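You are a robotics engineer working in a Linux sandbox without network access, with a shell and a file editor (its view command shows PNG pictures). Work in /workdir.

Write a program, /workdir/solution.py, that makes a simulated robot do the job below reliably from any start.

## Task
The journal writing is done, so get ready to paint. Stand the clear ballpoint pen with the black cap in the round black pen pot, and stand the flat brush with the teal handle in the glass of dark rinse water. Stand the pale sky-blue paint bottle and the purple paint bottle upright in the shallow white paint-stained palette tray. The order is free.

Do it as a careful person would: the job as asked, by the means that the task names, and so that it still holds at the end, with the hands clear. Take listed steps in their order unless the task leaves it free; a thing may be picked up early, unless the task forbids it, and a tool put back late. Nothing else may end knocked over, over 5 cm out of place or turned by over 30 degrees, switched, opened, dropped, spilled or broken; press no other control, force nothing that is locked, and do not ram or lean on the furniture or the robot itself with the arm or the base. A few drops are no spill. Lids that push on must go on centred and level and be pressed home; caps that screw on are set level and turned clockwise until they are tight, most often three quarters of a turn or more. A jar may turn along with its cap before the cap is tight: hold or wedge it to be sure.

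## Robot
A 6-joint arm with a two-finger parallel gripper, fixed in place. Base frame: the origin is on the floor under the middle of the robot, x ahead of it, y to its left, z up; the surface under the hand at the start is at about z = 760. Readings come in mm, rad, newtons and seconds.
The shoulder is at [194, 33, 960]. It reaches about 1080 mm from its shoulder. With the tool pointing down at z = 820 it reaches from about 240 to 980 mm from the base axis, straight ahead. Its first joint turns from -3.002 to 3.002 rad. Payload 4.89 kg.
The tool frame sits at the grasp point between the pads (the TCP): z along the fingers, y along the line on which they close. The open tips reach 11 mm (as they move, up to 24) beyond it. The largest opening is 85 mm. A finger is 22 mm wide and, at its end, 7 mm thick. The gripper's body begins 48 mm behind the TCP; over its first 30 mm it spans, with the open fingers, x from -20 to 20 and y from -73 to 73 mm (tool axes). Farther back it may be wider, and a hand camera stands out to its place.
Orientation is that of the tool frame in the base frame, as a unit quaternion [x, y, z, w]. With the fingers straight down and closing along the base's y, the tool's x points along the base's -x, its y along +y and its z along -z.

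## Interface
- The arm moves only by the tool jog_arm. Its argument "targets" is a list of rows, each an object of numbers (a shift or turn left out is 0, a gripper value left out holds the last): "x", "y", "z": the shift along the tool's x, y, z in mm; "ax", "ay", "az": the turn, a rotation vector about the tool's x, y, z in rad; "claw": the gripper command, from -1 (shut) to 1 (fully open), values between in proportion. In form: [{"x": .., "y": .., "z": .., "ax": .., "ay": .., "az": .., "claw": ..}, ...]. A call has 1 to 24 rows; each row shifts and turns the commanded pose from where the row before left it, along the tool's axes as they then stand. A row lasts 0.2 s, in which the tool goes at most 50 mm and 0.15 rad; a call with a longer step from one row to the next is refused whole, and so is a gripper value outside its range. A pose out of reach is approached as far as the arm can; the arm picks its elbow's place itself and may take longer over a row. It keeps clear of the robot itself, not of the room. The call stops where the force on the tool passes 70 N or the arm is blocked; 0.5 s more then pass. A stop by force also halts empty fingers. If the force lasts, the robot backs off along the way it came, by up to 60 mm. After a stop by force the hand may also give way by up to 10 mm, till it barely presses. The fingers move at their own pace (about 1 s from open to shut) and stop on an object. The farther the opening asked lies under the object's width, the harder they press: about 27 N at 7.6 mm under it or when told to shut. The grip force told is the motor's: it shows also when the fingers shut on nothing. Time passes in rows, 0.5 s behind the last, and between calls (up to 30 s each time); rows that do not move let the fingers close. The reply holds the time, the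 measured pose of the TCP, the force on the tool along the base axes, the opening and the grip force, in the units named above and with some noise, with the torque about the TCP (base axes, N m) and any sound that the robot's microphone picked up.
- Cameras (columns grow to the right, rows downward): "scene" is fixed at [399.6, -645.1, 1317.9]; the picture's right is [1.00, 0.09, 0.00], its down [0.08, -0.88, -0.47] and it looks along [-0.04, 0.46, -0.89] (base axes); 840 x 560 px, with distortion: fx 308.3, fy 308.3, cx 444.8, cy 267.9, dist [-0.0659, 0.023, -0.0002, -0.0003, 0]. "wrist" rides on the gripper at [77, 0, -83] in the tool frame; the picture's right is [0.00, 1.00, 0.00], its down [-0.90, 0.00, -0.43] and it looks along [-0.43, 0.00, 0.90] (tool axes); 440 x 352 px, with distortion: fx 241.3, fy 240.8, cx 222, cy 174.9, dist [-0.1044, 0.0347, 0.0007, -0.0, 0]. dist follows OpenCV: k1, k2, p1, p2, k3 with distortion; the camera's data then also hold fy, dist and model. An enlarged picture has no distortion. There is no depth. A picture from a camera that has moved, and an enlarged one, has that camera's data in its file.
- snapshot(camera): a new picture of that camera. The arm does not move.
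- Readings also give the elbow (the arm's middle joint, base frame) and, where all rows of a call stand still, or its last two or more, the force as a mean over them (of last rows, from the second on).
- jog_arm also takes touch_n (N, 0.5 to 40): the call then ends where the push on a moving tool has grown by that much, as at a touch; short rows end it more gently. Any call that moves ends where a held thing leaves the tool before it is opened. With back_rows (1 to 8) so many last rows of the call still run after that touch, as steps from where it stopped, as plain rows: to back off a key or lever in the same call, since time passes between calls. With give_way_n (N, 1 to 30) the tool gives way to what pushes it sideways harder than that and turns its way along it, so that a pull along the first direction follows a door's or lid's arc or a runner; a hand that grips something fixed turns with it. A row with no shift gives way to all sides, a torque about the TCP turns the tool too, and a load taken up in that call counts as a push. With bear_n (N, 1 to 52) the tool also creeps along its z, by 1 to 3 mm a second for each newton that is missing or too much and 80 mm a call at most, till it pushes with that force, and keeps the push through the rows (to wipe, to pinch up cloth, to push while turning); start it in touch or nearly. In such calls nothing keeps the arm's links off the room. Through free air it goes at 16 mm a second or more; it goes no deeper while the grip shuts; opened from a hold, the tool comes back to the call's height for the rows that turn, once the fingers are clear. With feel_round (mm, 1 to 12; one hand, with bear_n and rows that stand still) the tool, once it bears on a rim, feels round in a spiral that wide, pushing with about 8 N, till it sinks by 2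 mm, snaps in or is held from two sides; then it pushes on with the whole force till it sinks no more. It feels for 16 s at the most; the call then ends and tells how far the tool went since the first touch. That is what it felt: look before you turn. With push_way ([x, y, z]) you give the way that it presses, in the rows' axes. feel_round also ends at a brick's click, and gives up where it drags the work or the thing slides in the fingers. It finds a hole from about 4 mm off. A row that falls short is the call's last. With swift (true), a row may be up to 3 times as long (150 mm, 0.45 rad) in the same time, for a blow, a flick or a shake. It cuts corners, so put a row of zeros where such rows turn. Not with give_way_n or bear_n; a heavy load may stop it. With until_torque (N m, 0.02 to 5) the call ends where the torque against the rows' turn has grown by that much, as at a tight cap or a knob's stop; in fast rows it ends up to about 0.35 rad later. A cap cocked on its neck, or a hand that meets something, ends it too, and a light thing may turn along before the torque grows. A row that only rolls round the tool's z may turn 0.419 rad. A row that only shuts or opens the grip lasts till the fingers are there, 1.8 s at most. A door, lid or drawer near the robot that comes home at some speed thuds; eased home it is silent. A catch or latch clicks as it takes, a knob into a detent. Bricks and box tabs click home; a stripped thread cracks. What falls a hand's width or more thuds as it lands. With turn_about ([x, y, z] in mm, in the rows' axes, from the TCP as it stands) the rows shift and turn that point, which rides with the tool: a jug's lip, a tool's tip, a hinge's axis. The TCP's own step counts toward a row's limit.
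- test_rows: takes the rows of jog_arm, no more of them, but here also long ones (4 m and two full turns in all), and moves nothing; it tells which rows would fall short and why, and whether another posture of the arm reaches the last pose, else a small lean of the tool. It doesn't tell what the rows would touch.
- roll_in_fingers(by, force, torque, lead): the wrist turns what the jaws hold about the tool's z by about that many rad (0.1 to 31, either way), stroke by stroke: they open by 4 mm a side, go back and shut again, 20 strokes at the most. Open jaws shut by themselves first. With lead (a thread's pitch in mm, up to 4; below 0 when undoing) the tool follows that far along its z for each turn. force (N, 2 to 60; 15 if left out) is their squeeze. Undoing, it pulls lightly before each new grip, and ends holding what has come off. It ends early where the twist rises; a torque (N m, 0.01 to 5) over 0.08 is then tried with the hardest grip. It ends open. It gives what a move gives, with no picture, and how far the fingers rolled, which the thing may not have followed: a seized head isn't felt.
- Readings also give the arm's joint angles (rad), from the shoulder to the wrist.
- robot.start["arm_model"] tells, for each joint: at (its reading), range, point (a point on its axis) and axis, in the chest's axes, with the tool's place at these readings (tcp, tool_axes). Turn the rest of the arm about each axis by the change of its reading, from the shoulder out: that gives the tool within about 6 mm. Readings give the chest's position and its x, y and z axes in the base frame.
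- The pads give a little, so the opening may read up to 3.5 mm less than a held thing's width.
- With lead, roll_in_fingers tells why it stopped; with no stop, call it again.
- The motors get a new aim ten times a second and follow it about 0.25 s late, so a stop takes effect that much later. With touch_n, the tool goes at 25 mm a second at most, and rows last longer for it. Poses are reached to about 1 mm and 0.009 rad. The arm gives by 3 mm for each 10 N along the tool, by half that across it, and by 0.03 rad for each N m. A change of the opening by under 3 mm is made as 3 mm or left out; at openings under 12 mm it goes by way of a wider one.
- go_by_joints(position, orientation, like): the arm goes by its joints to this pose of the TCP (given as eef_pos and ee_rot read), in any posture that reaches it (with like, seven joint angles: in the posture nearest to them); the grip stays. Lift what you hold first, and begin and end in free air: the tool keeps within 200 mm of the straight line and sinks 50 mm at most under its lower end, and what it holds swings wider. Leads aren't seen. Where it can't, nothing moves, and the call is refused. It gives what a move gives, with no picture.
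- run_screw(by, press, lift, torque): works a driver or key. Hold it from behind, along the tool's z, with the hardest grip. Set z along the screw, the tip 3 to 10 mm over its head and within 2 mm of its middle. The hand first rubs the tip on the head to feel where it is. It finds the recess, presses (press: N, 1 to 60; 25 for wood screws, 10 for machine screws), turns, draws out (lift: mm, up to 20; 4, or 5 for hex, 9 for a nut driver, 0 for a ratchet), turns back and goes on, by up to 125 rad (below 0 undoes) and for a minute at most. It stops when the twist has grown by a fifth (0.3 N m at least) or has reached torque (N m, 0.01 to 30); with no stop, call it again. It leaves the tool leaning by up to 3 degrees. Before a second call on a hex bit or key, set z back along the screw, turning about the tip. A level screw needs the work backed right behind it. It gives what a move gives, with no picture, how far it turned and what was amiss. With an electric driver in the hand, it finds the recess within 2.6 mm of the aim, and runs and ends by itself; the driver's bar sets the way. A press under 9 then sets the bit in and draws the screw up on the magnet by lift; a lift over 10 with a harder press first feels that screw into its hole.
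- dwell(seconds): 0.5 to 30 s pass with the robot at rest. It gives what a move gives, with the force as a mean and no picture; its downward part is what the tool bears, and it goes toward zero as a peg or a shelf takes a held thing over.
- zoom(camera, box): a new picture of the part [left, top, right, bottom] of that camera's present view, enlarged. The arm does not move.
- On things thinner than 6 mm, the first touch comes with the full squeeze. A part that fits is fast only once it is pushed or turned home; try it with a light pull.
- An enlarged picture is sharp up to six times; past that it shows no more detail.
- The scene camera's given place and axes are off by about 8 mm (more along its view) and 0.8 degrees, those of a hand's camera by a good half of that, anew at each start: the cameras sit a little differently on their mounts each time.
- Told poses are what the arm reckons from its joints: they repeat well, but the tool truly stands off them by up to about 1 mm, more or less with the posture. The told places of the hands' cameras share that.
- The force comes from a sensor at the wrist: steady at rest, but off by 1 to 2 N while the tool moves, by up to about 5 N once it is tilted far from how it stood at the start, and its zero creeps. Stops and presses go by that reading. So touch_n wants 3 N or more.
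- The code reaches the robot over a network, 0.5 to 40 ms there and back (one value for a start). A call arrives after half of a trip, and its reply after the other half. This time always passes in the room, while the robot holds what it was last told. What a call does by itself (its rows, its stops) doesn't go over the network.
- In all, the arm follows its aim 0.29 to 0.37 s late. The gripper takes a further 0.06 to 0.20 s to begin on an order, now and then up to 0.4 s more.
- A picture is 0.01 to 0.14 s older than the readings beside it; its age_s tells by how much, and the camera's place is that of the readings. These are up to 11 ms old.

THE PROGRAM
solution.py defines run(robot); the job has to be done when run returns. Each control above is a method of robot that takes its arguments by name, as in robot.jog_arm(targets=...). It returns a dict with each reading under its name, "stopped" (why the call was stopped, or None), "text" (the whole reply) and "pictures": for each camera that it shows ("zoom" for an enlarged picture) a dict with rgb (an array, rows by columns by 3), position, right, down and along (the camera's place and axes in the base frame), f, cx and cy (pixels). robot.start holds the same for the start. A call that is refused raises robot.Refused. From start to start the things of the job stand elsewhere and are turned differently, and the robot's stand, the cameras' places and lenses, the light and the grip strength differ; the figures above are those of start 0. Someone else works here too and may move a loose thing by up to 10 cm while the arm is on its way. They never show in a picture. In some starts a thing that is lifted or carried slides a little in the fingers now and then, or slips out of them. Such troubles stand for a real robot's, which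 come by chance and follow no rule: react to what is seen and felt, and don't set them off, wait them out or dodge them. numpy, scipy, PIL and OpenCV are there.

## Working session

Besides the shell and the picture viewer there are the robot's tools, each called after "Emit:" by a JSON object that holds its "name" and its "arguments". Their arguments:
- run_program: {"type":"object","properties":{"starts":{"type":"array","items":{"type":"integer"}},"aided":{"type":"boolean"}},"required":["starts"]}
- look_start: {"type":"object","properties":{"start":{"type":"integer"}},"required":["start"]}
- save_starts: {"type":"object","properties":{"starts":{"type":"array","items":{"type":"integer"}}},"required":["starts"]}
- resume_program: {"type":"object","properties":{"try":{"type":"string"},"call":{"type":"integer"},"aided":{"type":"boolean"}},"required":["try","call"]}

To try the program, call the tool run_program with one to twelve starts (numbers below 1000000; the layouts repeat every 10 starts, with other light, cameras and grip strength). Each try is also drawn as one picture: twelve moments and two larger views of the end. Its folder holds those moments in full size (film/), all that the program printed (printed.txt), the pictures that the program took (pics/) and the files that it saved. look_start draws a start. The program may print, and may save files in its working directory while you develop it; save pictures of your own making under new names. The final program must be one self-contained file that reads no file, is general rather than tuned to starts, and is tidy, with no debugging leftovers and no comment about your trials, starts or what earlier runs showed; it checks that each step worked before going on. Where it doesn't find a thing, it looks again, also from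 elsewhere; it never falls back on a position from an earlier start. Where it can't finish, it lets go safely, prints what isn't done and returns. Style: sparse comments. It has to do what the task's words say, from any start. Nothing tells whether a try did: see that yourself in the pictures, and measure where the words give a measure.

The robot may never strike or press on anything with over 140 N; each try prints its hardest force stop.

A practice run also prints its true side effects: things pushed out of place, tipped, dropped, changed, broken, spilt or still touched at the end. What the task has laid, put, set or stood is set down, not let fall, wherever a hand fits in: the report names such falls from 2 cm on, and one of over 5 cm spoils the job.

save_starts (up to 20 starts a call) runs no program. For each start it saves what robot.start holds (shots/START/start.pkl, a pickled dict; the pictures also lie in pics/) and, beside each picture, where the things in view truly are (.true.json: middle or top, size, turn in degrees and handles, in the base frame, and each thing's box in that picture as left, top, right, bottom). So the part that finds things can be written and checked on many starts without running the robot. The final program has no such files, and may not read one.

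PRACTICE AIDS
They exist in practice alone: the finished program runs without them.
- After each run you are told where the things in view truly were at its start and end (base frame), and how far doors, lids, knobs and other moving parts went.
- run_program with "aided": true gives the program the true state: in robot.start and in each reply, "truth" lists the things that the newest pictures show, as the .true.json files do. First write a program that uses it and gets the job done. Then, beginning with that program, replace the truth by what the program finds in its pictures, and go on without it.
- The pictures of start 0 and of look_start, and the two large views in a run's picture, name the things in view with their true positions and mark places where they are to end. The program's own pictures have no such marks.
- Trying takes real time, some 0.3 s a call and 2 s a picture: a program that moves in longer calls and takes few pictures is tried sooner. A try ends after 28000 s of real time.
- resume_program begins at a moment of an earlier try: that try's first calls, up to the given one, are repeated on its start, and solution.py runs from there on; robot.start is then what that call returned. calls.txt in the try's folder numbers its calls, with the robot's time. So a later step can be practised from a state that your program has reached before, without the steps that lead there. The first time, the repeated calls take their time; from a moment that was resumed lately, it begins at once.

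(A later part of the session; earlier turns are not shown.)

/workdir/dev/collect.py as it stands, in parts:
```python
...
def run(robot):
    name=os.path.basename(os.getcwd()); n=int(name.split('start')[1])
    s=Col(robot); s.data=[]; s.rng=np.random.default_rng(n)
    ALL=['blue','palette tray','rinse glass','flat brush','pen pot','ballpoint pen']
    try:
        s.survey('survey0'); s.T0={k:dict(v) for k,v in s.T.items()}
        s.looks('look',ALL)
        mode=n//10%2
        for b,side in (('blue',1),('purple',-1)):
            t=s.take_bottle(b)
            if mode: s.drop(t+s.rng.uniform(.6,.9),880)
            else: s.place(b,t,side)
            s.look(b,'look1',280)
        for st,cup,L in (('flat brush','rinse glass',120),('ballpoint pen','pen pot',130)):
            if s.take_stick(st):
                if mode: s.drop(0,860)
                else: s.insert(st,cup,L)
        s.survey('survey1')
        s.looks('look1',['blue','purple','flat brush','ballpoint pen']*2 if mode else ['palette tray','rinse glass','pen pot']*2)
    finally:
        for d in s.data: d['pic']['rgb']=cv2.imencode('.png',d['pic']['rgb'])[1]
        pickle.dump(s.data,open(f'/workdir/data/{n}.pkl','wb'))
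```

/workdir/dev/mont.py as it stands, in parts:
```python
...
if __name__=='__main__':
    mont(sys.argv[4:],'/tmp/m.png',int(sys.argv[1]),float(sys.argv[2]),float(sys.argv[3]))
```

Emit:
{"name": "run_program", "arguments": {"starts": [102,113,104,115,106,117,108,119,123,132], "aided": true}}

```text
start 102: the program ran to its end; ended at 221 s after 176 calls; force stops 0; side effects: none; picture: runs/013_start102/film.png
truly, at the start (base frame, mm): ballpoint pen middle [724.0, -261.0, 768.0], turned -130.0 degrees; pen pot middle [455.0, -536.0, 809.0], turned 73.0 degrees; flat brush middle [494.0, -277.0, 765.0], turned -173.0 degrees; rinse glass middle [417.0, -156.0, 800.0], turned 94.0 degrees; paint bottle middle [923.0, 253.0, 807.0], turned 82.0 degrees; palette tray top [449.0, 186.0, 764.0], turned -106.0 degrees; paint bottle middle [948.0, 230.0, 807.0], turned -28.0 degrees; pen cap middle [681.0, -315.0, 769.0], turned -130.0 degrees
truly, at the end (base frame, mm): ballpoint pen middle [458.0, -542.0, 823.0], turned -15.0 degrees; pen pot middle [455.0, -536.0, 809.0], turned 73.0 degrees; flat brush middle [486.0, -360.0, 765.0], turned -164.0 degrees; rinse glass middle [417.0, -156.0, 800.0], turned 94.0 degrees; paint bottle middle [438.0, 148.0, 808.0], turned 18.0 degrees; palette tray top [449.0, 186.0, 764.0], turned -106.0 degrees; paint bottle middle [460.0, 224.0, 808.0], turned -93.0 degrees; pen cap middle [488.0, -568.0, 878.0], turned -15.0 degrees; kraft art board middle [682.0, -555.0, 761.0], turned 3.0 degrees; wooden stamp middle [705.0, -720.0, 773.0], turned -93.0 degrees; wooden stamp middle [780.0, -720.0, 773.0], turned -86.0 degrees; wooden stamp middle [755.0, -790.0, 773.0], turned -84.0 degrees
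truly, parts that move: journal front pages turns from 0 (shut) to 183 (open) degrees: 180.8 at the start, 180.8 to 180.8 on the way, 180.8 at the end; pink clip jaw turns from 0 (shut) to 34 (open) degrees: 11.9 at the start, 11.9 to 11.9 on the way, 11.9 at the end; written journal page turns from 0 (shut) to 181 (open) degrees: -0 at the start, -0 to -0 on the way, -0 at the end; pink paint flip lid turns from 0 (shut) to 150 (open) degrees: -0 at the start, -0 to -0 on the way, -0 at the end; purple paint flip lid turns from 0 (shut) to 150 (open) degrees: -0 at the start, -0 to -0 on the way, -0 at the end; blue paint flip lid turns from 0 (shut) to 150 (open) degrees: -0 at the start, -0 to 0.9 on the way, -0 at the end; heat tool switch slides from 0 (shut) to 12 (open) mm: 0 at the start, 0 to 0 on the way, 0 at the end; stamp case lid turns from 0 (shut) to 175 (open) degrees: -0 at the start, -0 to -0 on the way, -0 at the end

start 113: the program ran to its end; ended at 188 s after 143 calls; force stops 0; side effects: blue paint tipped; purple paint tipped; purple paint was dropped, not set down; picture: runs/013_start113/film.png
truly, at the start (base frame, mm): ballpoint pen middle [674.0, -311.0, 768.0], turned -130.0 degrees; pen pot middle [538.0, -468.0, 811.0], turned 95.0 degrees; flat brush middle [337.0, -472.0, 765.0], turned 104.0 degrees; rinse glass middle [511.0, -118.0, 800.0], turned 75.0 degrees; paint bottle middle [873.0, 203.0, 807.0], turned 82.0 degrees; palette tray top [382.0, 81.0, 764.0], turned 80.0 degrees; paint bottle middle [898.0, 180.0, 807.0], turned -28.0 degrees; blue paint flip lid middle [873.0, 203.0, 859.0], turned to -0.0 degrees (shut 0.0, open 150.0); paint bottle cap middle [873.0, 203.0, 848.0], turned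 82.0 degrees; purple paint flip lid middle [899.0, 180.0, 859.0], turned to -0.0 degrees (shut 0.0, open 150.0); paint bottle cap middle [898.0, 180.0, 848.0], turned -28.0 degrees; pink paint flip lid middle [916.0, 149.0, 859.0], turned to -0.0 degrees (shut 0.0, open 150.0); pebble picture offcut middle [600.0, 265.0, 764.0], its own corners [[582.0, 277.0, 764.0], [579.0, 261.0, 764.0], [618.0, 253.0, 763.0], [621.0, 269.0, 764.0]], 100% lying open; pink clip jaw middle [821.0, 24.0, 783.0], turned to 11.9 degrees (shut 0.0, open 34.0); paint bottle cap middle [916.0, 150.0, 848.0], turned -15.0 degrees; journal front pages middle [748.0, -70.0, 771.0], turned to 180.8 degrees (shut 0.0, open 183.0)
truly, at the end (base frame, mm): ballpoint pen middle [539.0, 66.0, 766.0], turned -20.0 degrees; pen pot middle [538.0, -468.0, 811.0], turned 95.0 degrees; flat brush middle [792.0, 26.0, 787.0], turned -163.0 degrees; rinse glass middle [511.0, -118.0, 800.0], turned 75.0 degrees; paint bottle middle [684.0, -170.0, 792.0], turned 93.0 degrees; palette tray top [382.0, 81.0, 764.0], turned 80.0 degrees; paint bottle middle [606.0, -269.0, 780.0], turned -164.0 degrees; pen cap middle [603.0, 43.0, 769.0], turned -20.0 degrees; palette tray middle [382.0, 81.0, 769.0], turned 80.0 degrees; pebble picture offcut middle [600.0, 265.0, 764.0], its own corners [[582.0, 277.0, 764.0], [579.0, 261.0, 764.0], [618.0, 253.0, 763.0], [621.0, 269.0, 764.0]], 100% lying open; cream paper sheet middle [642.0, 313.0, 763.0], its own corners [[571.0, 377.0, 763.0], [564.0, 257.0, 763.0], [713.0, 248.0, 763.0], [721.0, 368.0, 763.0]], 100% lying open; night picture middle [655.0, 309.0, 764.0], its own corners [[635.0, 343.0, 764.0], [625.0, 284.0, 764.0], [674.0, 276.0, 764.0], [685.0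, 335.0, 764.0]], 100% lying open; tree picture middle [697.0, 292.0, 765.0], its own corners [[722.0, 362.0, 764.0], [623.0, 285.0, 764.0], [671.0, 222.0, 763.0], [770.0, 298.0, 766.0]], 100% lying open; blue paint flip lid middle [633.0, -173.0, 791.0], turned to 0.0 degrees (shut 0.0, open 150.0); journal front pages middle [748.0, -70.0, 771.0], turned to 180.8 degrees (shut 0.0, open 183.0); paint bottle cap middle [644.0, -172.0, 791.0], turned 93.0 degrees
truly, parts that move: blue paint flip lid turns from 0 (shut) to 150 (open) degrees: -0 at the start, -0 to -0 on the way, 0 at the end; purple paint flip lid turns from 0 (shut) to 150 (open) degrees: -0 at the start, -0 to -0 on the way, 0 at the end; pink paint flip lid turns from 0 (shut) to 150 (open) degrees: -0 at the start, -0 to -0 on the way, -0 at the end; pink clip jaw turns from 0 (shut) to 34 (open) degrees: 11.9 at the start, 11.9 to 11.9 on the way, 11.9 at the end; journal front pages turns from 0 (shut) to 183 (open) degrees: 180.8 at the start, 180.8 to 180.8 on the way, 180.8 at the end; heat tool switch slides from 0 (shut) to 12 (open) mm: 0 at the start, 0 to 0 on the way, 0 at the end; written journal page turns from 0 (shut) to 181 (open) degrees: -0 at the start, -0 to -0 on the way, -0 at the end; stamp case lid turns from 0 (shut) to 175 (open) degrees: -0 at the start, -0 to -0 on the way, -0 at the end

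start 104: the program ran to its end; ended at 207 s after 173 calls; force stops 0; side effects: none; picture: runs/013_start104/film.png
truly, at the start (base frame, mm): ballpoint pen middle [363.0, -661.0, 768.0], turned -175.0 degrees; pen pot middle [87.0, -699.0, 809.0], turned 104.0 degrees; flat brush middle [81.0, -558.0, 765.0], turned 49.0 degrees; rinse glass middle [270.0, -349.0, 800.0], turned 21.0 degrees; paint bottle middle [867.0, -438.0, 807.0], turned 37.0 degrees; palette tray top [625.0, -34.0, 764.0], turned -84.0 degrees; paint bottle middle [869.0, -473.0, 807.0], turned -73.0 degrees
truly, at the end (base frame, mm): ballpoint pen middle [82.0, -696.0, 823.0], turned 124.0 degrees; pen pot middle [87.0, -699.0, 809.0], turned 104.0 degrees; flat brush middle [239.0, -355.0, 845.0], turned 8.0 degrees; rinse glass middle [270.0, -349.0, 800.0], turned 21.0 degrees; paint bottle middle [628.0, -72.0, 808.0], turned 18.0 degrees; palette tray top [625.0, -34.0, 764.0], turned -84.0 degrees; paint bottle middle [620.0, 3.0, 808.0], turned -107.0 degrees; pen cap middle [47.0, -677.0, 879.0], turned 124.0 degrees; kraft art board middle [125.0, -839.0, 761.0], turned -42.0 degrees; paint towel middle [333.0, -798.0, 774.0], its own corners [[364.0, -690.0, 766.0], [353.0, -693.0, 772.0], [343.0, -685.0, 776.0], [368.0, -695.0, 783.0]], 27% lying open
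truly, parts that move: pink clip jaw turns from 0 (shut) to 34 (open) degrees: 11.9 at the start, 11.9 to 11.9 on the way, 11.9 at the end; journal front pages turns from 0 (shut) to 183 (open) degrees: 180.8 at the start, 180.8 to 180.8 on the way, 180.8 at the end; pink paint flip lid turns from 0 (shut) to 150 (open) degrees: -0 at the start, -0 to -0 on the way, -0 at the end; blue paint flip lid turns from 0 (shut) to 150 (open) degrees: -0 at the start, -0 to 0.1 on the way, -0 at the end; purple paint flip lid turns from 0 (shut) to 150 (open) degrees: -0 at the start, -0 to -0 on the way, -0 at the end; heat tool switch slides from 0 (shut) to 12 (open) mm: 0 at the start, 0 to 0 on the way, 0 at the end; written journal page turns from 0 (shut) to 181 (open) degrees: -0 at the start, -0 to -0 on the way, -0 at the end; stamp case lid turns from 0 (shut) to 175 (open) degrees: -0 at the start, -0 to -0 on the way, -0 at the end

start 115: the program ran to its end; ended at 203 s after 151 calls; force stops 0; side effects: blue paint tipped; purple paint tipped; purple paint was dropped, not set down; blue paint was dropped, not set down; paint bottle was let fall 7 cm into its place; picture: runs/013_start115/film.png
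truly, at the start (base frame, mm): ballpoint pen middle [674.0, -211.0, 768.0], turned -130.0 degrees; pen pot middle [368.0, -457.0, 809.0], turned 174.0 degrees; flat brush middle [391.0, -219.0, 765.0], turned -127.0 degrees; rinse glass middle [490.0, 86.0, 800.0], turned -87.0 degrees; paint bottle middle [873.0, 303.0, 807.0], turned 82.0 degrees; palette tray top [434.0, 318.0, 764.0], turned -82.0 degrees; paint bottle middle [899.0, 280.0, 807.0], turned -28.0 degrees; palette tray middle [434.0, 318.0, 769.0], turned -82.0 degrees; pebble picture offcut middle [600.0, 365.0, 764.0], its own corners [[582.0, 377.0, 764.0], [579.0, 361.0, 764.0], [618.0, 353.0, 763.0], [621.0, 369.0, 764.0]], 100% lying open; cream paper sheet middle [642.0, 412.0, 763.0], its own corners [[571.0, 477.0, 763.0], [564.0, 357.0, 763.0], [713.0, 348.0, 763.0], [721.0, 468.0, 763.0]], 100% lying open; night picture middle [655.0, 409.0, 764.0], its own corners [[635.0, 443.0, 764.0], [625.0, 384.0, 764.0], [674.0, 375.0, 764.0], [685.0, 434.0, 764.0]], 100% lying open; tree picture middle [697.0, 392.0, 765.0], its own corners [[722.0, 461.0, 764.0], [623.0, 385.0, 764.0], [672.0, 322.0, 763.0], [771.0, 398.0, 766.0]], 100% lying open; lake picture middle [748.0, 396.0, 765.0], its own corners [[755.0, 453.0, 764.0], [692.0, 382.0, 764.0], [740.0, 339.0, 764.0], [804.0, 409.0, 764.0]], 100% lying open; grey paper scrap middle [753.0, 395.0, 764.0], its own corners [[721.0, 446.0, 764.0], [715.0, 347.0, 764.0], [785.0, 343.0, 764.0], [791.0, 442.0, 764.0]], 100% lying open; white art board middle [655.0, 630.0, 761.0], turned -4.0 degrees; white paper sheet middle [778.0, 397.0, 763.0], its own corners [[736.0, 476.0, 763.0], [701.0, 351.0, 764.0], [821.0, 317.0, 763.0], [856.0, 442.0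, 763.0]], 100% lying open
truly, at the end (base frame, mm): ballpoint pen middle [591.0, -85.0, 769.0], turned 157.0 degrees; pen pot middle [368.0, -457.0, 809.0], turned 174.0 degrees; flat brush middle [546.0, 259.0, 777.0], turned -33.0 degrees; rinse glass middle [490.0, 86.0, 800.0], turned -87.0 degrees; paint bottle middle [657.0, -180.0, 780.0], turned -180.0 degrees; palette tray top [434.0, 318.0, 764.0], turned -82.0 degrees; paint bottle middle [470.0, -253.0, 777.0], turned 147.0 degrees; pen cap middle [644.0, -43.0, 776.0], turned 158.0 degrees; paint bottle cap middle [657.0, -221.0, 780.0], turned -180.0 degrees; purple paint flip lid middle [496.0, -209.0, 777.0], turned to 0.0 degrees (shut 0.0, open 150.0); blue paint flip lid middle [657.0, -232.0, 780.0], turned to 0.0 degrees (shut 0.0, open 150.0); journal front pages middle [748.0, 29.0, 771.0], turned to 180.8 degrees (shut 0.0, open 183.0); paint bottle cap middle [491.0, -218.0, 776.0], turned 147.0 degrees; written journal page middle [812.0, -89.0, 775.0], turned to -0.0 degrees (shut 0.0, open 181.0); art journal middle [815.0, -89.0, 769.0], turned -61.0 degrees; pink clip jaw middle [821.0, 124.0, 783.0], turned to 11.9 degrees (shut 0.0, open 34.0)
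truly, parts that move: journal front pages turns from 0 (shut) to 183 (open) degrees: 180.8 at the start, 180.8 to 180.8 on the way, 180.8 at the end; written journal page turns from 0 (shut) to 181 (open) degrees: -0 at the start, -0 to -0 on the way, -0 at the end; pink clip jaw turns from 0 (shut) to 34 (open) degrees: 11.9 at the start, 11.9 to 11.9 on the way, 11.9 at the end; pink paint flip lid turns from 0 (shut) to 150 (open) degrees: -0 at the start, -0 to -0 on the way, -0 at the end; purple paint flip lid turns from 0 (shut) to 150 (open) degrees: -0 at the start, -0 to 0.1 on the way, 0 at the end; heat tool switch slides from 0 (shut) to 12 (open) mm: 0 at the start, 0 to 0 on the way, 0 at the end; blue paint flip lid turns from 0 (shut) to 150 (open) degrees: -0 at the start, -0 to -0 on the way, 0 at the end; stamp case lid turns from 0 (shut) to 175 (open) degrees: -0 at the start, -0 to -0 on the way, -0 at the end

start 106: the program ran to its end; ended at 218 s after 176 calls; force stops 0; side effects: none; picture: runs/013_start106/film.png
truly, at the start (base frame, mm): ballpoint pen middle [674.0, -261.0, 768.0], turned -130.0 degrees; pen pot middle [439.0, -506.0, 809.0], turned 111.0 degrees; flat brush middle [559.0, -395.0, 765.0], turned 92.0 degrees; rinse glass middle [540.0, -70.0, 800.0], turned 61.0 degrees; paint bottle middle [873.0, 253.0, 807.0], turned 82.0 degrees; palette tray top [382.0, -22.0, 764.0], turned -86.0 degrees; paint bottle middle [899.0, 230.0, 807.0], turned -28.0 degrees; palette tray middle [382.0, -22.0, 769.0], turned -86.0 degrees; pebble picture offcut middle [600.0, 315.0, 764.0], its own corners [[582.0, 327.0, 764.0], [579.0, 311.0, 764.0], [618.0, 303.0, 763.0], [621.0, 319.0, 764.0]],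 100% lying open; journal front pages middle [747.0, -21.0, 771.0], turned to 180.8 degrees (shut 0.0, open 183.0); pink clip jaw middle [821.0, 74.0, 783.0], turned to 11.9 degrees (shut 0.0, open 34.0); cream paper sheet middle [642.0, 362.0, 763.0], its own corners [[571.0, 427.0, 763.0], [564.0, 307.0, 763.0], [713.0, 298.0, 763.0], [721.0, 418.0, 763.0]], 100% lying open; night picture middle [655.0, 359.0, 764.0], its own corners [[635.0, 393.0, 764.0], [625.0, 334.0, 764.0], [674.0, 325.0, 764.0], [685.0, 384.0, 764.0]], 100% lying open; pink clip middle [823.0, 75.0, 771.0], turned -136.0 degrees; tree picture middle [697.0, 342.0, 765.0], its own corners [[722.0, 411.0, 764.0], [623.0, 335.0, 764.0], [672.0, 272.0, 763.0], [771.0, 348.0, 766.0]], 100% lying open
truly, at the end (base frame, mm): ballpoint pen middle [433.0, -506.0, 823.0], turned 176.0 degrees; pen pot middle [439.0, -506.0, 809.0], turned 111.0 degrees; flat brush middle [552.0, -100.0, 844.0], turned 107.0 degrees; rinse glass middle [540.0, -70.0, 800.0], turned 61.0 degrees; paint bottle middle [381.0, -62.0, 808.0], turned -43.0 degrees; paint bottle middle [379.0, 15.0, 808.0], turned 96.0 degrees; pen cap middle [394.0, -514.0, 878.0], turned 176.0 degrees; kraft art board middle [632.0, -555.0, 761.0], turned 3.0 degrees; wooden stamp middle [655.0, -720.0, 773.0], turned -93.0 degrees; paint towel middle [750.0, -379.0, 774.0], its own corners [[695.0, -281.0, 766.0], [690.0, -290.0, 772.0], [677.0, -292.0, 776.0], [702.0, -282.0, 783.0]], 27% lying open; wooden stamp middle [730.0, -720.0, 773.0], turned -86.0 degrees; wooden stamp middle [705.0, -790.0, 773.0], turned -84.0 degrees
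truly, parts that move: journal front pages turns from 0 (shut) to 183 (open) degrees: 180.8 at the start, 180.8 to 180.8 on the way, 180.8 at the end; pink clip jaw turns from 0 (shut) to 34 (open) degrees: 11.9 at the start, 11.9 to 11.9 on the way, 11.9 at the end; pink paint flip lid turns from 0 (shut) to 150 (open) degrees: -0 at the start, -0 to -0 on the way, -0 at the end; written journal page turns from 0 (shut) to 181 (open) degrees: -0 at the start, -0 to -0 on the way, -0 at the end; purple paint flip lid turns from 0 (shut) to 150 (open) degrees: -0 at the start, -0 to 0.3 on the way, 0 at the end; heat tool switch slides from 0 (shut) to 12 (open) mm: 0 at the start, 0 to 0 on the way, 0 at the end; blue paint flip lid turns from 0 (shut) to 150 (open) degrees: -0 at the start, -0 to 0.1 on the way, -0 at the end; blank journal page turns from 0 (shut) to 181 (open) degrees: -0 at the start, -0 to -0 on the way, -0 at the end

start 117: the program ran to its end; ended at 193 s after 147 calls; force stops 0; side effects: blue paint tipped; purple paint tipped; purple paint was dropped, not set down; blue paint was dropped, not set down; paint bottle was let fall 5 cm into its place; paint bottle was let fall 8 cm into its place; picture: runs/013_start117/film.png
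truly, at the start (base frame, mm): ballpoint pen middle [624.0, -261.0, 768.0], turned -130.0 degrees; pen pot middle [384.0, -568.0, 809.0], turned -1.0 degrees; flat brush middle [298.0, -370.0, 765.0], turned -75.0 degrees; rinse glass middle [348.0, -79.0, 800.0], turned 60.0 degrees; paint bottle middle [823.0, 253.0, 807.0], turned 82.0 degrees; palette tray top [386.0, 229.0, 764.0], turned -82.0 degrees; paint bottle middle [849.0, 230.0, 807.0], turned -28.0 degrees; pebble picture offcut middle [550.0, 315.0, 764.0], its own corners [[532.0, 327.0, 764.0], [529.0, 311.0, 764.0], [568.0, 303.0, 763.0], [571.0, 319.0, 764.0]], 100% lying open; cream paper sheet middle [592.0, 362.0, 763.0], its own corners [[521.0, 427.0, 763.0], [514.0, 307.0, 763.0], [663.0, 298.0, 763.0], [671.0, 418.0, 763.0]], 100% lying open; night picture middle [605.0, 359.0, 764.0], its own corners [[585.0, 393.0, 764.0], [575.0, 334.0, 764.0], [624.0, 325.0, 764.0], [635.0, 384.0, 764.0]], 100% lying open; palette tray middle [386.0, 229.0, 769.0], turned -82.0 degrees; tree picture middle [647.0, 342.0, 765.0], its own corners [[672.0, 411.0, 764.0], [573.0, 335.0, 764.0], [622.0, 272.0, 763.0], [721.0, 348.0, 766.0]], 100% lying open; lake picture middle [698.0, 346.0, 765.0], its own corners [[705.0, 403.0, 764.0], [642.0, 332.0, 764.0], [690.0, 289.0, 764.0], [754.0, 359.0, 764.0]], 100% lying open; grey paper scrap middle [703.0, 345.0, 764.0], its own corners [[671.0, 396.0, 764.0], [665.0, 297.0, 764.0], [735.0, 293.0, 764.0], [741.0, 393.0, 764.0]], 100% lying open; white paper sheet middle [728.0, 347.0, 763.0], its own corners [[686.0, 426.0, 763.0], [651.0, 301.0, 764.0], [771.0, 267.0, 763.0], [806.0, 392.0, 763.0]], 100% lying open; white art board middle [605.0, 580.0,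 761.0], turned -4.0 degrees
truly, at the end (base frame, mm): ballpoint pen middle [623.0, -261.0, 768.0], turned -128.0 degrees; pen pot middle [384.0, -568.0, 809.0], turned -1.0 degrees; flat brush middle [597.0, -237.0, 768.0], turned 70.0 degrees; rinse glass middle [348.0, -79.0, 800.0], turned 60.0 degrees; paint bottle middle [576.0, 171.0, 780.0], turned 27.0 degrees; palette tray top [386.0, 229.0, 764.0], turned -82.0 degrees; paint bottle middle [482.0, -328.0, 777.0], turned -160.0 degrees; pen cap middle [583.0, -316.0, 769.0], turned -128.0 degrees; paint towel middle [700.0, -379.0, 774.0], its own corners [[645.0, -281.0, 766.0], [640.0, -290.0, 772.0], [627.0, -292.0, 776.0], [652.0, -282.0, 783.0]], 27% lying open; paint bottle cap middle [468.0, -289.0, 776.0], turned -160.0 degrees; purple paint flip lid middle [464.0, -279.0, 776.0], turned to 0.0 degrees (shut 0.0, open 150.0); written journal page middle [762.0, -139.0, 775.0], turned to -0.0 degrees (shut 0.0, open 181.0); cling stamp middle [837.0, -255.0, 769.0], turned -90.0 degrees; blank journal page middle [762.0, -139.0, 775.0], turned to -0.0 degrees (shut 0.0, open 181.0); art journal middle [765.0, -139.0, 769.0], turned -61.0 degrees; kraft art board middle [582.0, -555.0, 761.0], turned 3.0 degrees
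truly, parts that move: written journal page turns from 0 (shut) to 181 (open) degrees: -0 at the start, -0 to -0 on the way, -0 at the end; journal front pages turns from 0 (shut) to 183 (open) degrees: 180.8 at the start, 180.8 to 180.8 on the way, 180.8 at the end; blue paint flip lid turns from 0 (shut) to 150 (open) degrees: -0 at the start, -0 to -0 on the way, 0 at the end; pink clip jaw turns from 0 (shut) to 34 (open) degrees: 11.9 at the start, 11.9 to 11.9 on the way, 11.9 at the end; pink paint flip lid turns from 0 (shut) to 150 (open) degrees: -0 at the start, -0 to -0 on the way, -0 at the end; purple paint flip lid turns from 0 (shut) to 150 (open) degrees: -0 at the start, -0 to -0 on the way, 0 at the end; heat tool switch slides from 0 (shut) to 12 (open) mm: 0 at the start, 0 to 0 on the way, 0 at the end; stamp case lid turns from 0 (shut) to 175 (open) degrees: -0 at the start, -0 to -0 on the way, -0 at the end

start 108: the program ran to its end; ended at 198 s after 175 calls; force stops 0; side effects: none; picture: runs/013_start108/film.png
truly, at the start (base frame, mm): ballpoint pen middle [674.0, -311.0, 768.0], turned -130.0 degrees; pen pot middle [367.0, -571.0, 809.0], turned 104.0 degrees; flat brush middle [386.0, -468.0, 765.0], turned 168.0 degrees; rinse glass middle [487.0, -127.0, 800.0], turned 18.0 degrees; paint bottle middle [873.0, 203.0, 807.0], turned 82.0 degrees; palette tray top [439.0, 81.0, 764.0], turned -58.0 degrees; paint bottle middle [899.0, 180.0, 807.0], turned -28.0 degrees; palette tray middle [439.0, 81.0, 769.0], turned -58.0 degrees; pebble picture offcut middle [600.0, 265.0, 764.0], its own corners [[582.0, 277.0, 764.0], [579.0, 261.0, 764.0], [618.0, 253.0, 763.0], [621.0, 269.0, 764.0]],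 100% lying open; cream paper sheet middle [642.0, 312.0, 763.0], its own corners [[571.0, 377.0, 763.0], [564.0, 257.0, 763.0], [713.0, 248.0, 763.0], [721.0, 368.0, 763.0]], 100% lying open; night picture middle [655.0, 309.0, 764.0], its own corners [[635.0, 343.0, 764.0], [625.0, 284.0, 764.0], [674.0, 275.0, 764.0], [685.0, 334.0, 764.0]], 100% lying open; tree picture middle [697.0, 292.0, 765.0], its own corners [[722.0, 361.0, 764.0], [623.0, 285.0, 764.0], [672.0, 222.0, 763.0], [771.0, 298.0, 766.0]], 100% lying open; blue paint flip lid middle [873.0, 203.0, 859.0], turned to -0.0 degrees (shut 0.0, open 150.0); paint bottle cap middle [873.0, 203.0, 848.0], turned 82.0 degrees; lake picture middle [748.0, 296.0, 765.0], its own corners [[755.0, 353.0, 764.0], [692.0, 282.0, 764.0], [740.0, 239.0, 764.0], [804.0, 309.0, 764.0]], 100% lying open; grey paper scrap middle [753.0, 295.0, 764.0], its own corners [[721.0, 346.0, 764.0], [715.0, 247.0, 764.0], [785.0, 243.0, 764.0], [791.0, 342.0, 764.0]], 100% lying open
truly, at the end (base frame, mm): ballpoint pen middle [370.0, -577.0, 822.0], turned -26.0 degrees; pen pot middle [366.0, -572.0, 809.0], turned 105.0 degrees; flat brush middle [495.0, -96.0, 845.0], turned -101.0 degrees; rinse glass middle [487.0, -127.0, 800.0], turned 18.0 degrees; paint bottle middle [460.0, 48.0, 808.0], turned 63.0 degrees; palette tray top [439.0, 81.0, 764.0], turned -58.0 degrees; paint bottle middle [419.0, 114.0, 808.0], turned -52.0 degrees; pen cap middle [401.0, -603.0, 878.0], turned -26.0 degrees; kraft art board middle [632.0, -605.0, 761.0], turned 3.0 degrees; wooden stamp middle [655.0, -770.0, 773.0], turned -93.0 degrees
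truly, parts that move: blue paint flip lid turns from 0 (shut) to 150 (open) degrees: -0 at the start, -0 to -0 on the way, -0 at the end; journal front pages turns from 0 (shut) to 183 (open) degrees: 180.8 at the start, 180.8 to 180.8 on the way, 180.8 at the end; pink paint flip lid turns from 0 (shut) to 150 (open) degrees: -0 at the start, -0 to -0 on the way, -0 at the end; pink clip jaw turns from 0 (shut) to 34 (open) degrees: 11.9 at the start, 11.9 to 11.9 on the way, 11.9 at the end; purple paint flip lid turns from 0 (shut) to 150 (open) degrees: -0 at the start, -0 to -0 on the way, -0 at the end; heat tool switch slides from 0 (shut) to 12 (open) mm: 0 at the start, 0 to 0 on the way, 0 at the end; written journal page turns from 0 (shut) to 181 (open) degrees: -0 at the start, -0 to -0 on the way, -0 at the end; stamp case lid turns from 0 (shut) to 175 (open) degrees: -0 at the start, -0 to -0 on the way, -0 at the end

start 119: the program ran to its end; ended at 196 s after 150 calls; force stops 0; side effects: blue paint tipped; purple paint tipped; blue paint was dropped, not set down; paint bottle was let fall 9 cm into its place; picture: runs/013_start119/film.png
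truly, at the start (base frame, mm): ballpoint pen middle [624.0, -261.0, 768.0], turned -130.0 degrees; pen pot middle [418.0, -598.0, 809.0], turned -79.0 degrees; flat brush middle [474.0, -198.0, 765.0], turned 78.0 degrees; rinse glass middle [456.0, -27.0, 800.0], turned 55.0 degrees; paint bottle middle [823.0, 253.0, 807.0], turned 82.0 degrees; palette tray top [361.0, 246.0, 764.0], turned -22.0 degrees; paint bottle middle [849.0, 230.0, 807.0], turned -28.0 degrees; pebble picture offcut middle [550.0, 315.0, 764.0], its own corners [[532.0, 327.0, 764.0], [529.0, 311.0, 764.0], [568.0, 303.0, 763.0], [571.0, 319.0, 764.0]], 100% lying open; cream paper sheet middle [592.0, 362.0, 763.0], its own corners [[521.0, 427.0, 763.0], [514.0, 307.0, 763.0], [663.0, 298.0, 763.0], [671.0, 418.0, 763.0]], 100% lying open; night picture middle [605.0, 359.0, 764.0], its own corners [[585.0, 393.0, 764.0], [575.0, 334.0, 764.0], [624.0, 325.0, 764.0], [635.0, 384.0, 764.0]], 100% lying open; palette tray middle [361.0, 246.0, 769.0], turned -22.0 degrees; tree picture middle [647.0, 342.0, 765.0], its own corners [[672.0, 411.0, 764.0], [573.0, 335.0, 764.0], [622.0, 272.0, 763.0], [721.0, 348.0, 766.0]], 100% lying open; white art board middle [605.0, 580.0, 761.0], turned -4.0 degrees; lake picture middle [698.0, 346.0, 765.0], its own corners [[705.0, 403.0, 764.0], [642.0, 332.0, 764.0], [690.0, 289.0, 764.0], [754.0, 359.0, 764.0]], 100% lying open; grey paper scrap middle [703.0, 345.0, 764.0], its own corners [[671.0, 396.0, 764.0], [665.0, 297.0, 764.0], [735.0, 293.0, 764.0], [741.0, 393.0, 764.0]], 100% lying open
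truly, at the end (base frame, mm): ballpoint pen middle [590.0, -265.0, 768.0], turned -139.0 degrees; pen pot middle [418.0, -598.0, 809.0], turned -79.0 degrees; flat brush middle [712.0, 68.0, 779.0], turned -52.0 degrees; rinse glass middle [456.0, -27.0, 800.0], turned 55.0 degrees; paint bottle middle [412.0, -286.0, 777.0], turned -6.0 degrees; palette tray top [361.0, 246.0, 764.0], turned -22.0 degrees; paint bottle middle [593.0, -121.0, 785.0], turned -110.0 degrees; pen cap middle [539.0, -312.0, 769.0], turned -139.0 degrees; paint bottle cap middle [552.0, -124.0, 778.0], turned -110.0 degrees; purple paint flip lid middle [542.0, -125.0, 777.0], turned to -0.0 degrees (shut 0.0, open 150.0); paint towel middle [700.0, -379.0, 774.0], its own corners [[645.0, -281.0, 766.0], [640.0, -290.0, 772.0], [627.0, -292.0, 776.0], [652.0, -282.0, 783.0]], 27% lying open; paint bottle cap middle [410.0, -326.0, 776.0], turned -6.0 degrees; written journal page middle [762.0, -139.0, 775.0], turned to -0.0 degrees (shut 0.0, open 181.0); blank journal page middle [762.0, -139.0, 775.0], turned to -0.0 degrees (shut 0.0, open 181.0); blue paint flip lid middle [409.0, -337.0, 776.0], turned to 0.0 degrees (shut 0.0, open 150.0); art journal middle [765.0, -139.0, 769.0], turned -61.0 degrees
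truly, parts that move: written journal page turns from 0 (shut) to 181 (open) degrees: -0 at the start, -0 to -0 on the way, -0 at the end; journal front pages turns from 0 (shut) to 183 (open) degrees: 180.8 at the start, 180.8 to 180.8 on the way, 180.8 at the end; blue paint flip lid turns from 0 (shut) to 150 (open) degrees: -0 at the start, -0 to -0 on the way, 0 at the end; pink clip jaw turns from 0 (shut) to 34 (open) degrees: 11.9 at the start, 11.9 to 11.9 on the way, 11.9 at the end; pink paint flip lid turns from 0 (shut) to 150 (open) degrees: -0 at the start, -0 to -0 on the way, -0 at the end; purple paint flip lid turns from 0 (shut) to 150 (open) degrees: -0 at the start, -0 to -0 on the way, -0 at the end; heat tool switch slides from 0 (shut) to 12 (open) mm: 0 at the start, 0 to 0 on the way, 0 at the end; blank journal page turns from 0 (shut) to 181 (open) degrees: -0 at the start, -0 to -0 on the way, -0 at the end

start 123: the program ran to its end; ended at 204 s after 171 calls; force stops 0; side effects: none; picture: runs/013_start123/film.png
truly, at the start (base frame, mm): ballpoint pen middle [674.0, -311.0, 768.0], turned -130.0 degrees; pen pot middle [538.0, -468.0, 811.0], turned 95.0 degrees; flat brush middle [337.0, -472.0, 765.0], turned 104.0 degrees; rinse glass middle [511.0, -118.0, 800.0], turned 74.0 degrees; paint bottle middle [873.0, 203.0, 807.0], turned 82.0 degrees; palette tray top [382.0, 81.0, 764.0], turned 79.0 degrees; paint bottle middle [899.0, 180.0, 807.0], turned -28.0 degrees; pen cap middle [631.0, -365.0, 769.0], turned -130.0 degrees
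truly, at the end (base frame, mm): ballpoint pen middle [531.0, -466.0, 824.0], turned -128.0 degrees; pen pot middle [538.0, -468.0, 811.0], turned 95.0 degrees; flat brush middle [488.0, -140.0, 844.0], turned 41.0 degrees; rinse glass middle [511.0, -118.0, 800.0], turned 74.0 degrees; paint bottle middle [389.0, 116.0, 808.0], turned -12.0 degrees; paint bottle middle [375.0, 44.0, 808.0], turned -13.0 degrees; pen cap middle [490.0, -472.0, 878.0], turned -128.0 degrees; kraft art board middle [632.0, -605.0, 761.0], turned 3.0 degrees; paint towel middle [750.0, -429.0, 774.0], its own corners [[695.0, -331.0, 766.0], [690.0, -340.0, 772.0], [677.0, -342.0, 776.0], [702.0, -332.0, 783.0]], 27% lying open; wooden stamp middle [655.0, -770.0, 773.0], turned -93.0 degrees; wooden stamp middle [730.0, -770.0, 773.0], turned -86.0 degrees; heat tool switch middle [898.0, -638.0, 812.0], slid to 0.0 (shut 0.0, open 12.0); heat tool middle [874.0, -650.0, 784.0], turned -152.0 degrees; wooden stamp middle [705.0, -840.0, 773.0], turned -84.0 degrees
truly, parts that move: journal front pages turns from 0 (shut) to 183 (open) degrees: 180.8 at the start, 180.8 to 180.8 on the way, 180.8 at the end; pink paint flip lid turns from 0 (shut) to 150 (open) degrees: -0 at the start, -0 to -0 on the way, -0 at the end; pink clip jaw turns from 0 (shut) to 34 (open) degrees: 11.9 at the start, 11.9 to 11.9 on the way, 11.9 at the end; purple paint flip lid turns from 0 (shut) to 150 (open) degrees: -0 at the start, -0 to 0.5 on the way, 0 at the end; blue paint flip lid turns from 0 (shut) to 150 (open) degrees: -0 at the start, -0 to 0.2 on the way, -0 at the end; heat tool switch slides from 0 (shut) to 12 (open) mm: 0 at the start, 0 to 0 on the way, 0 at the end; written journal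 page turns from 0 (shut) to 181 (open) degrees: -0 at the start, -0 to -0 on the way, -0 at the end; blank journal page turns from 0 (shut) to 181 (open) degrees: -0 at the start, -0 to -0 on the way, -0 at the end

start 132: the program ran to its end; ended at 190 s after 145 calls; force stops 0; side effects: blue paint tipped; purple paint tipped; blue paint was dropped, not set down; purple paint was dropped, not set down; paint bottle was let fall 6 cm into its place; paint bottle was let fall 9 cm into its place; picture: runs/013_start132/film.png
truly, at the start (base frame, mm): ballpoint pen middle [724.0, -261.0, 768.0], turned -130.0 degrees; pen pot middle [455.0, -536.0, 809.0], turned 73.0 degrees; flat brush middle [494.0, -277.0, 765.0], turned -173.0 degrees; rinse glass middle [417.0, -156.0, 800.0], turned 94.0 degrees; paint bottle middle [923.0, 253.0, 807.0], turned 82.0 degrees; palette tray top [449.0, 186.0, 764.0], turned -106.0 degrees; paint bottle middle [948.0, 230.0, 807.0], turned -28.0 degrees; pen cap middle [681.0, -315.0, 769.0], turned -130.0 degrees
truly, at the end (base frame, mm): ballpoint pen middle [557.0, -396.0, 765.0], turned -161.0 degrees; pen pot middle [455.0, -536.0, 809.0], turned 73.0 degrees; flat brush middle [623.0, -280.0, 768.0], turned 59.0 degrees; rinse glass middle [417.0, -156.0, 800.0], turned 94.0 degrees; paint bottle middle [627.0, -155.0, 780.0], turned -62.0 degrees; palette tray top [449.0, 186.0, 764.0], turned -106.0 degrees; paint bottle middle [516.0, 9.0, 777.0], turned 115.0 degrees; pen cap middle [533.0, -332.0, 766.0], turned -161.0 degrees; kraft art board middle [682.0, -555.0, 761.0], turned 3.0 degrees; paint towel middle [800.0, -379.0, 774.0], its own corners [[746.0, -281.0,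 766.0], [740.0, -290.0, 772.0], [727.0, -292.0, 776.0], [752.0, -282.0, 783.0]], 27% lying open; paint bottle cap middle [662.0, -134.0, 782.0], turned -62.0 degrees; blue paint flip lid middle [671.0, -129.0, 783.0], turned to 0.0 degrees (shut 0.0, open 150.0); wooden stamp middle [705.0, -720.0, 773.0], turned -93.0 degrees; written journal page middle [862.0, -138.0, 775.0], turned to -0.0 degrees (shut 0.0, open 181.0); art journal middle [865.0, -139.0, 769.0], turned -61.0 degrees; wooden stamp middle [780.0, -720.0, 773.0], turned -86.0 degrees
truly, parts that move: journal front pages turns from 0 (shut) to 183 (open) degrees: 180.8 at the start, 180.8 to 180.8 on the way, 180.8 at the end; pink clip jaw turns from 0 (shut) to 34 (open) degrees: 11.9 at the start, 11.9 to 11.9 on the way, 11.9 at the end; written journal page turns from 0 (shut) to 181 (open) degrees: -0 at the start, -0 to -0 on the way, -0 at the end; pink paint flip lid turns from 0 (shut) to 150 (open) degrees: -0 at the start, -0 to -0 on the way, -0 at the end; purple paint flip lid turns from 0 (shut) to 150 (open) degrees: -0 at the start, -0 to -0 on the way, 0 at the end; blue paint flip lid turns from 0 (shut) to 150 (open) degrees: -0 at the start, -0 to -0 on the way, 0 at the end; heat tool switch slides from 0 (shut) to 12 (open) mm: 0 at the start, 0 to 0 on the way, 0 at the end; stamp case lid turns from 0 (shut) to 175 (open) degrees: -0 at the start, -0 to -0 on the way, -0 at the end
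```

```bash
cd /workdir; cat > dev/data.py <<'EOF'
import pickle,glob,cv2,numpy as np,os
def load(n):
    D=pickle.load(open(f'/workdir/data/{n}.pkl','rb'))
    for i,d in enumerate(D):
        d['pic']['rgb']=cv2.imdecode(d['pic']['rgb'],1); d['id']=f'{n}/{i}'; d['n']=n
    return D
def starts(): return sorted(int(os.path.basename(f)[:-4]) for f in glob.glob('/workdir/data/*.pkl'))
def show(ims,labels=None,cols=4,scale=1.0,gamma=0.8,out='/tmp/m.png'):
    ims=[cv2.resize(i,None,fx=scale,fy=scale,interpolation=cv2.INTER_AREA if scale<1 else cv2.INTER_CUBIC) for i in ims]
    h=max(i.shape[0] for i in ims); w=max(i.shape[1] for i in ims)
    W=np.zeros((h*((len(ims)+cols-1)//cols),w*cols,3),'u1')
    for k,i in enumerate(ims):
        if i.ndim==2: i=np.dstack([i]*3)
        i=np.ascontiguousarray((255*(np.clip(i,0,255)/255.)**gamma).astype('u1')[...,::-1])
        if labels: cv2.putText(i,str(labels[k]),(2,11),0,0.4,(0,255,255),1)
        W[k//cols*h:k//cols*h+i.shape[0],k%cols*w:k%cols*w+i.shape[1]]=i
    cv2.imwrite(out,W)
EOF
cd dev; python3 -c "
from data import *
print(starts())
D=load(100); S=[d for d in D if d['tag']=='survey0']+[d for d in D if d['tag'] in('over:palette tray','in:palette tray','over:rinse glass','in:rinse glass','over:pen pot','in:pen pot','held:flat brush','held:ballpoint pen','left:rinse glass')]
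show([d['pic']['rgb'] for d in S],[d['tag'] for d in S],5,0.8)"
```

```text
[100, 102, 104, 106, 108, 111, 113, 115, 117, 119, 123, 132]
```

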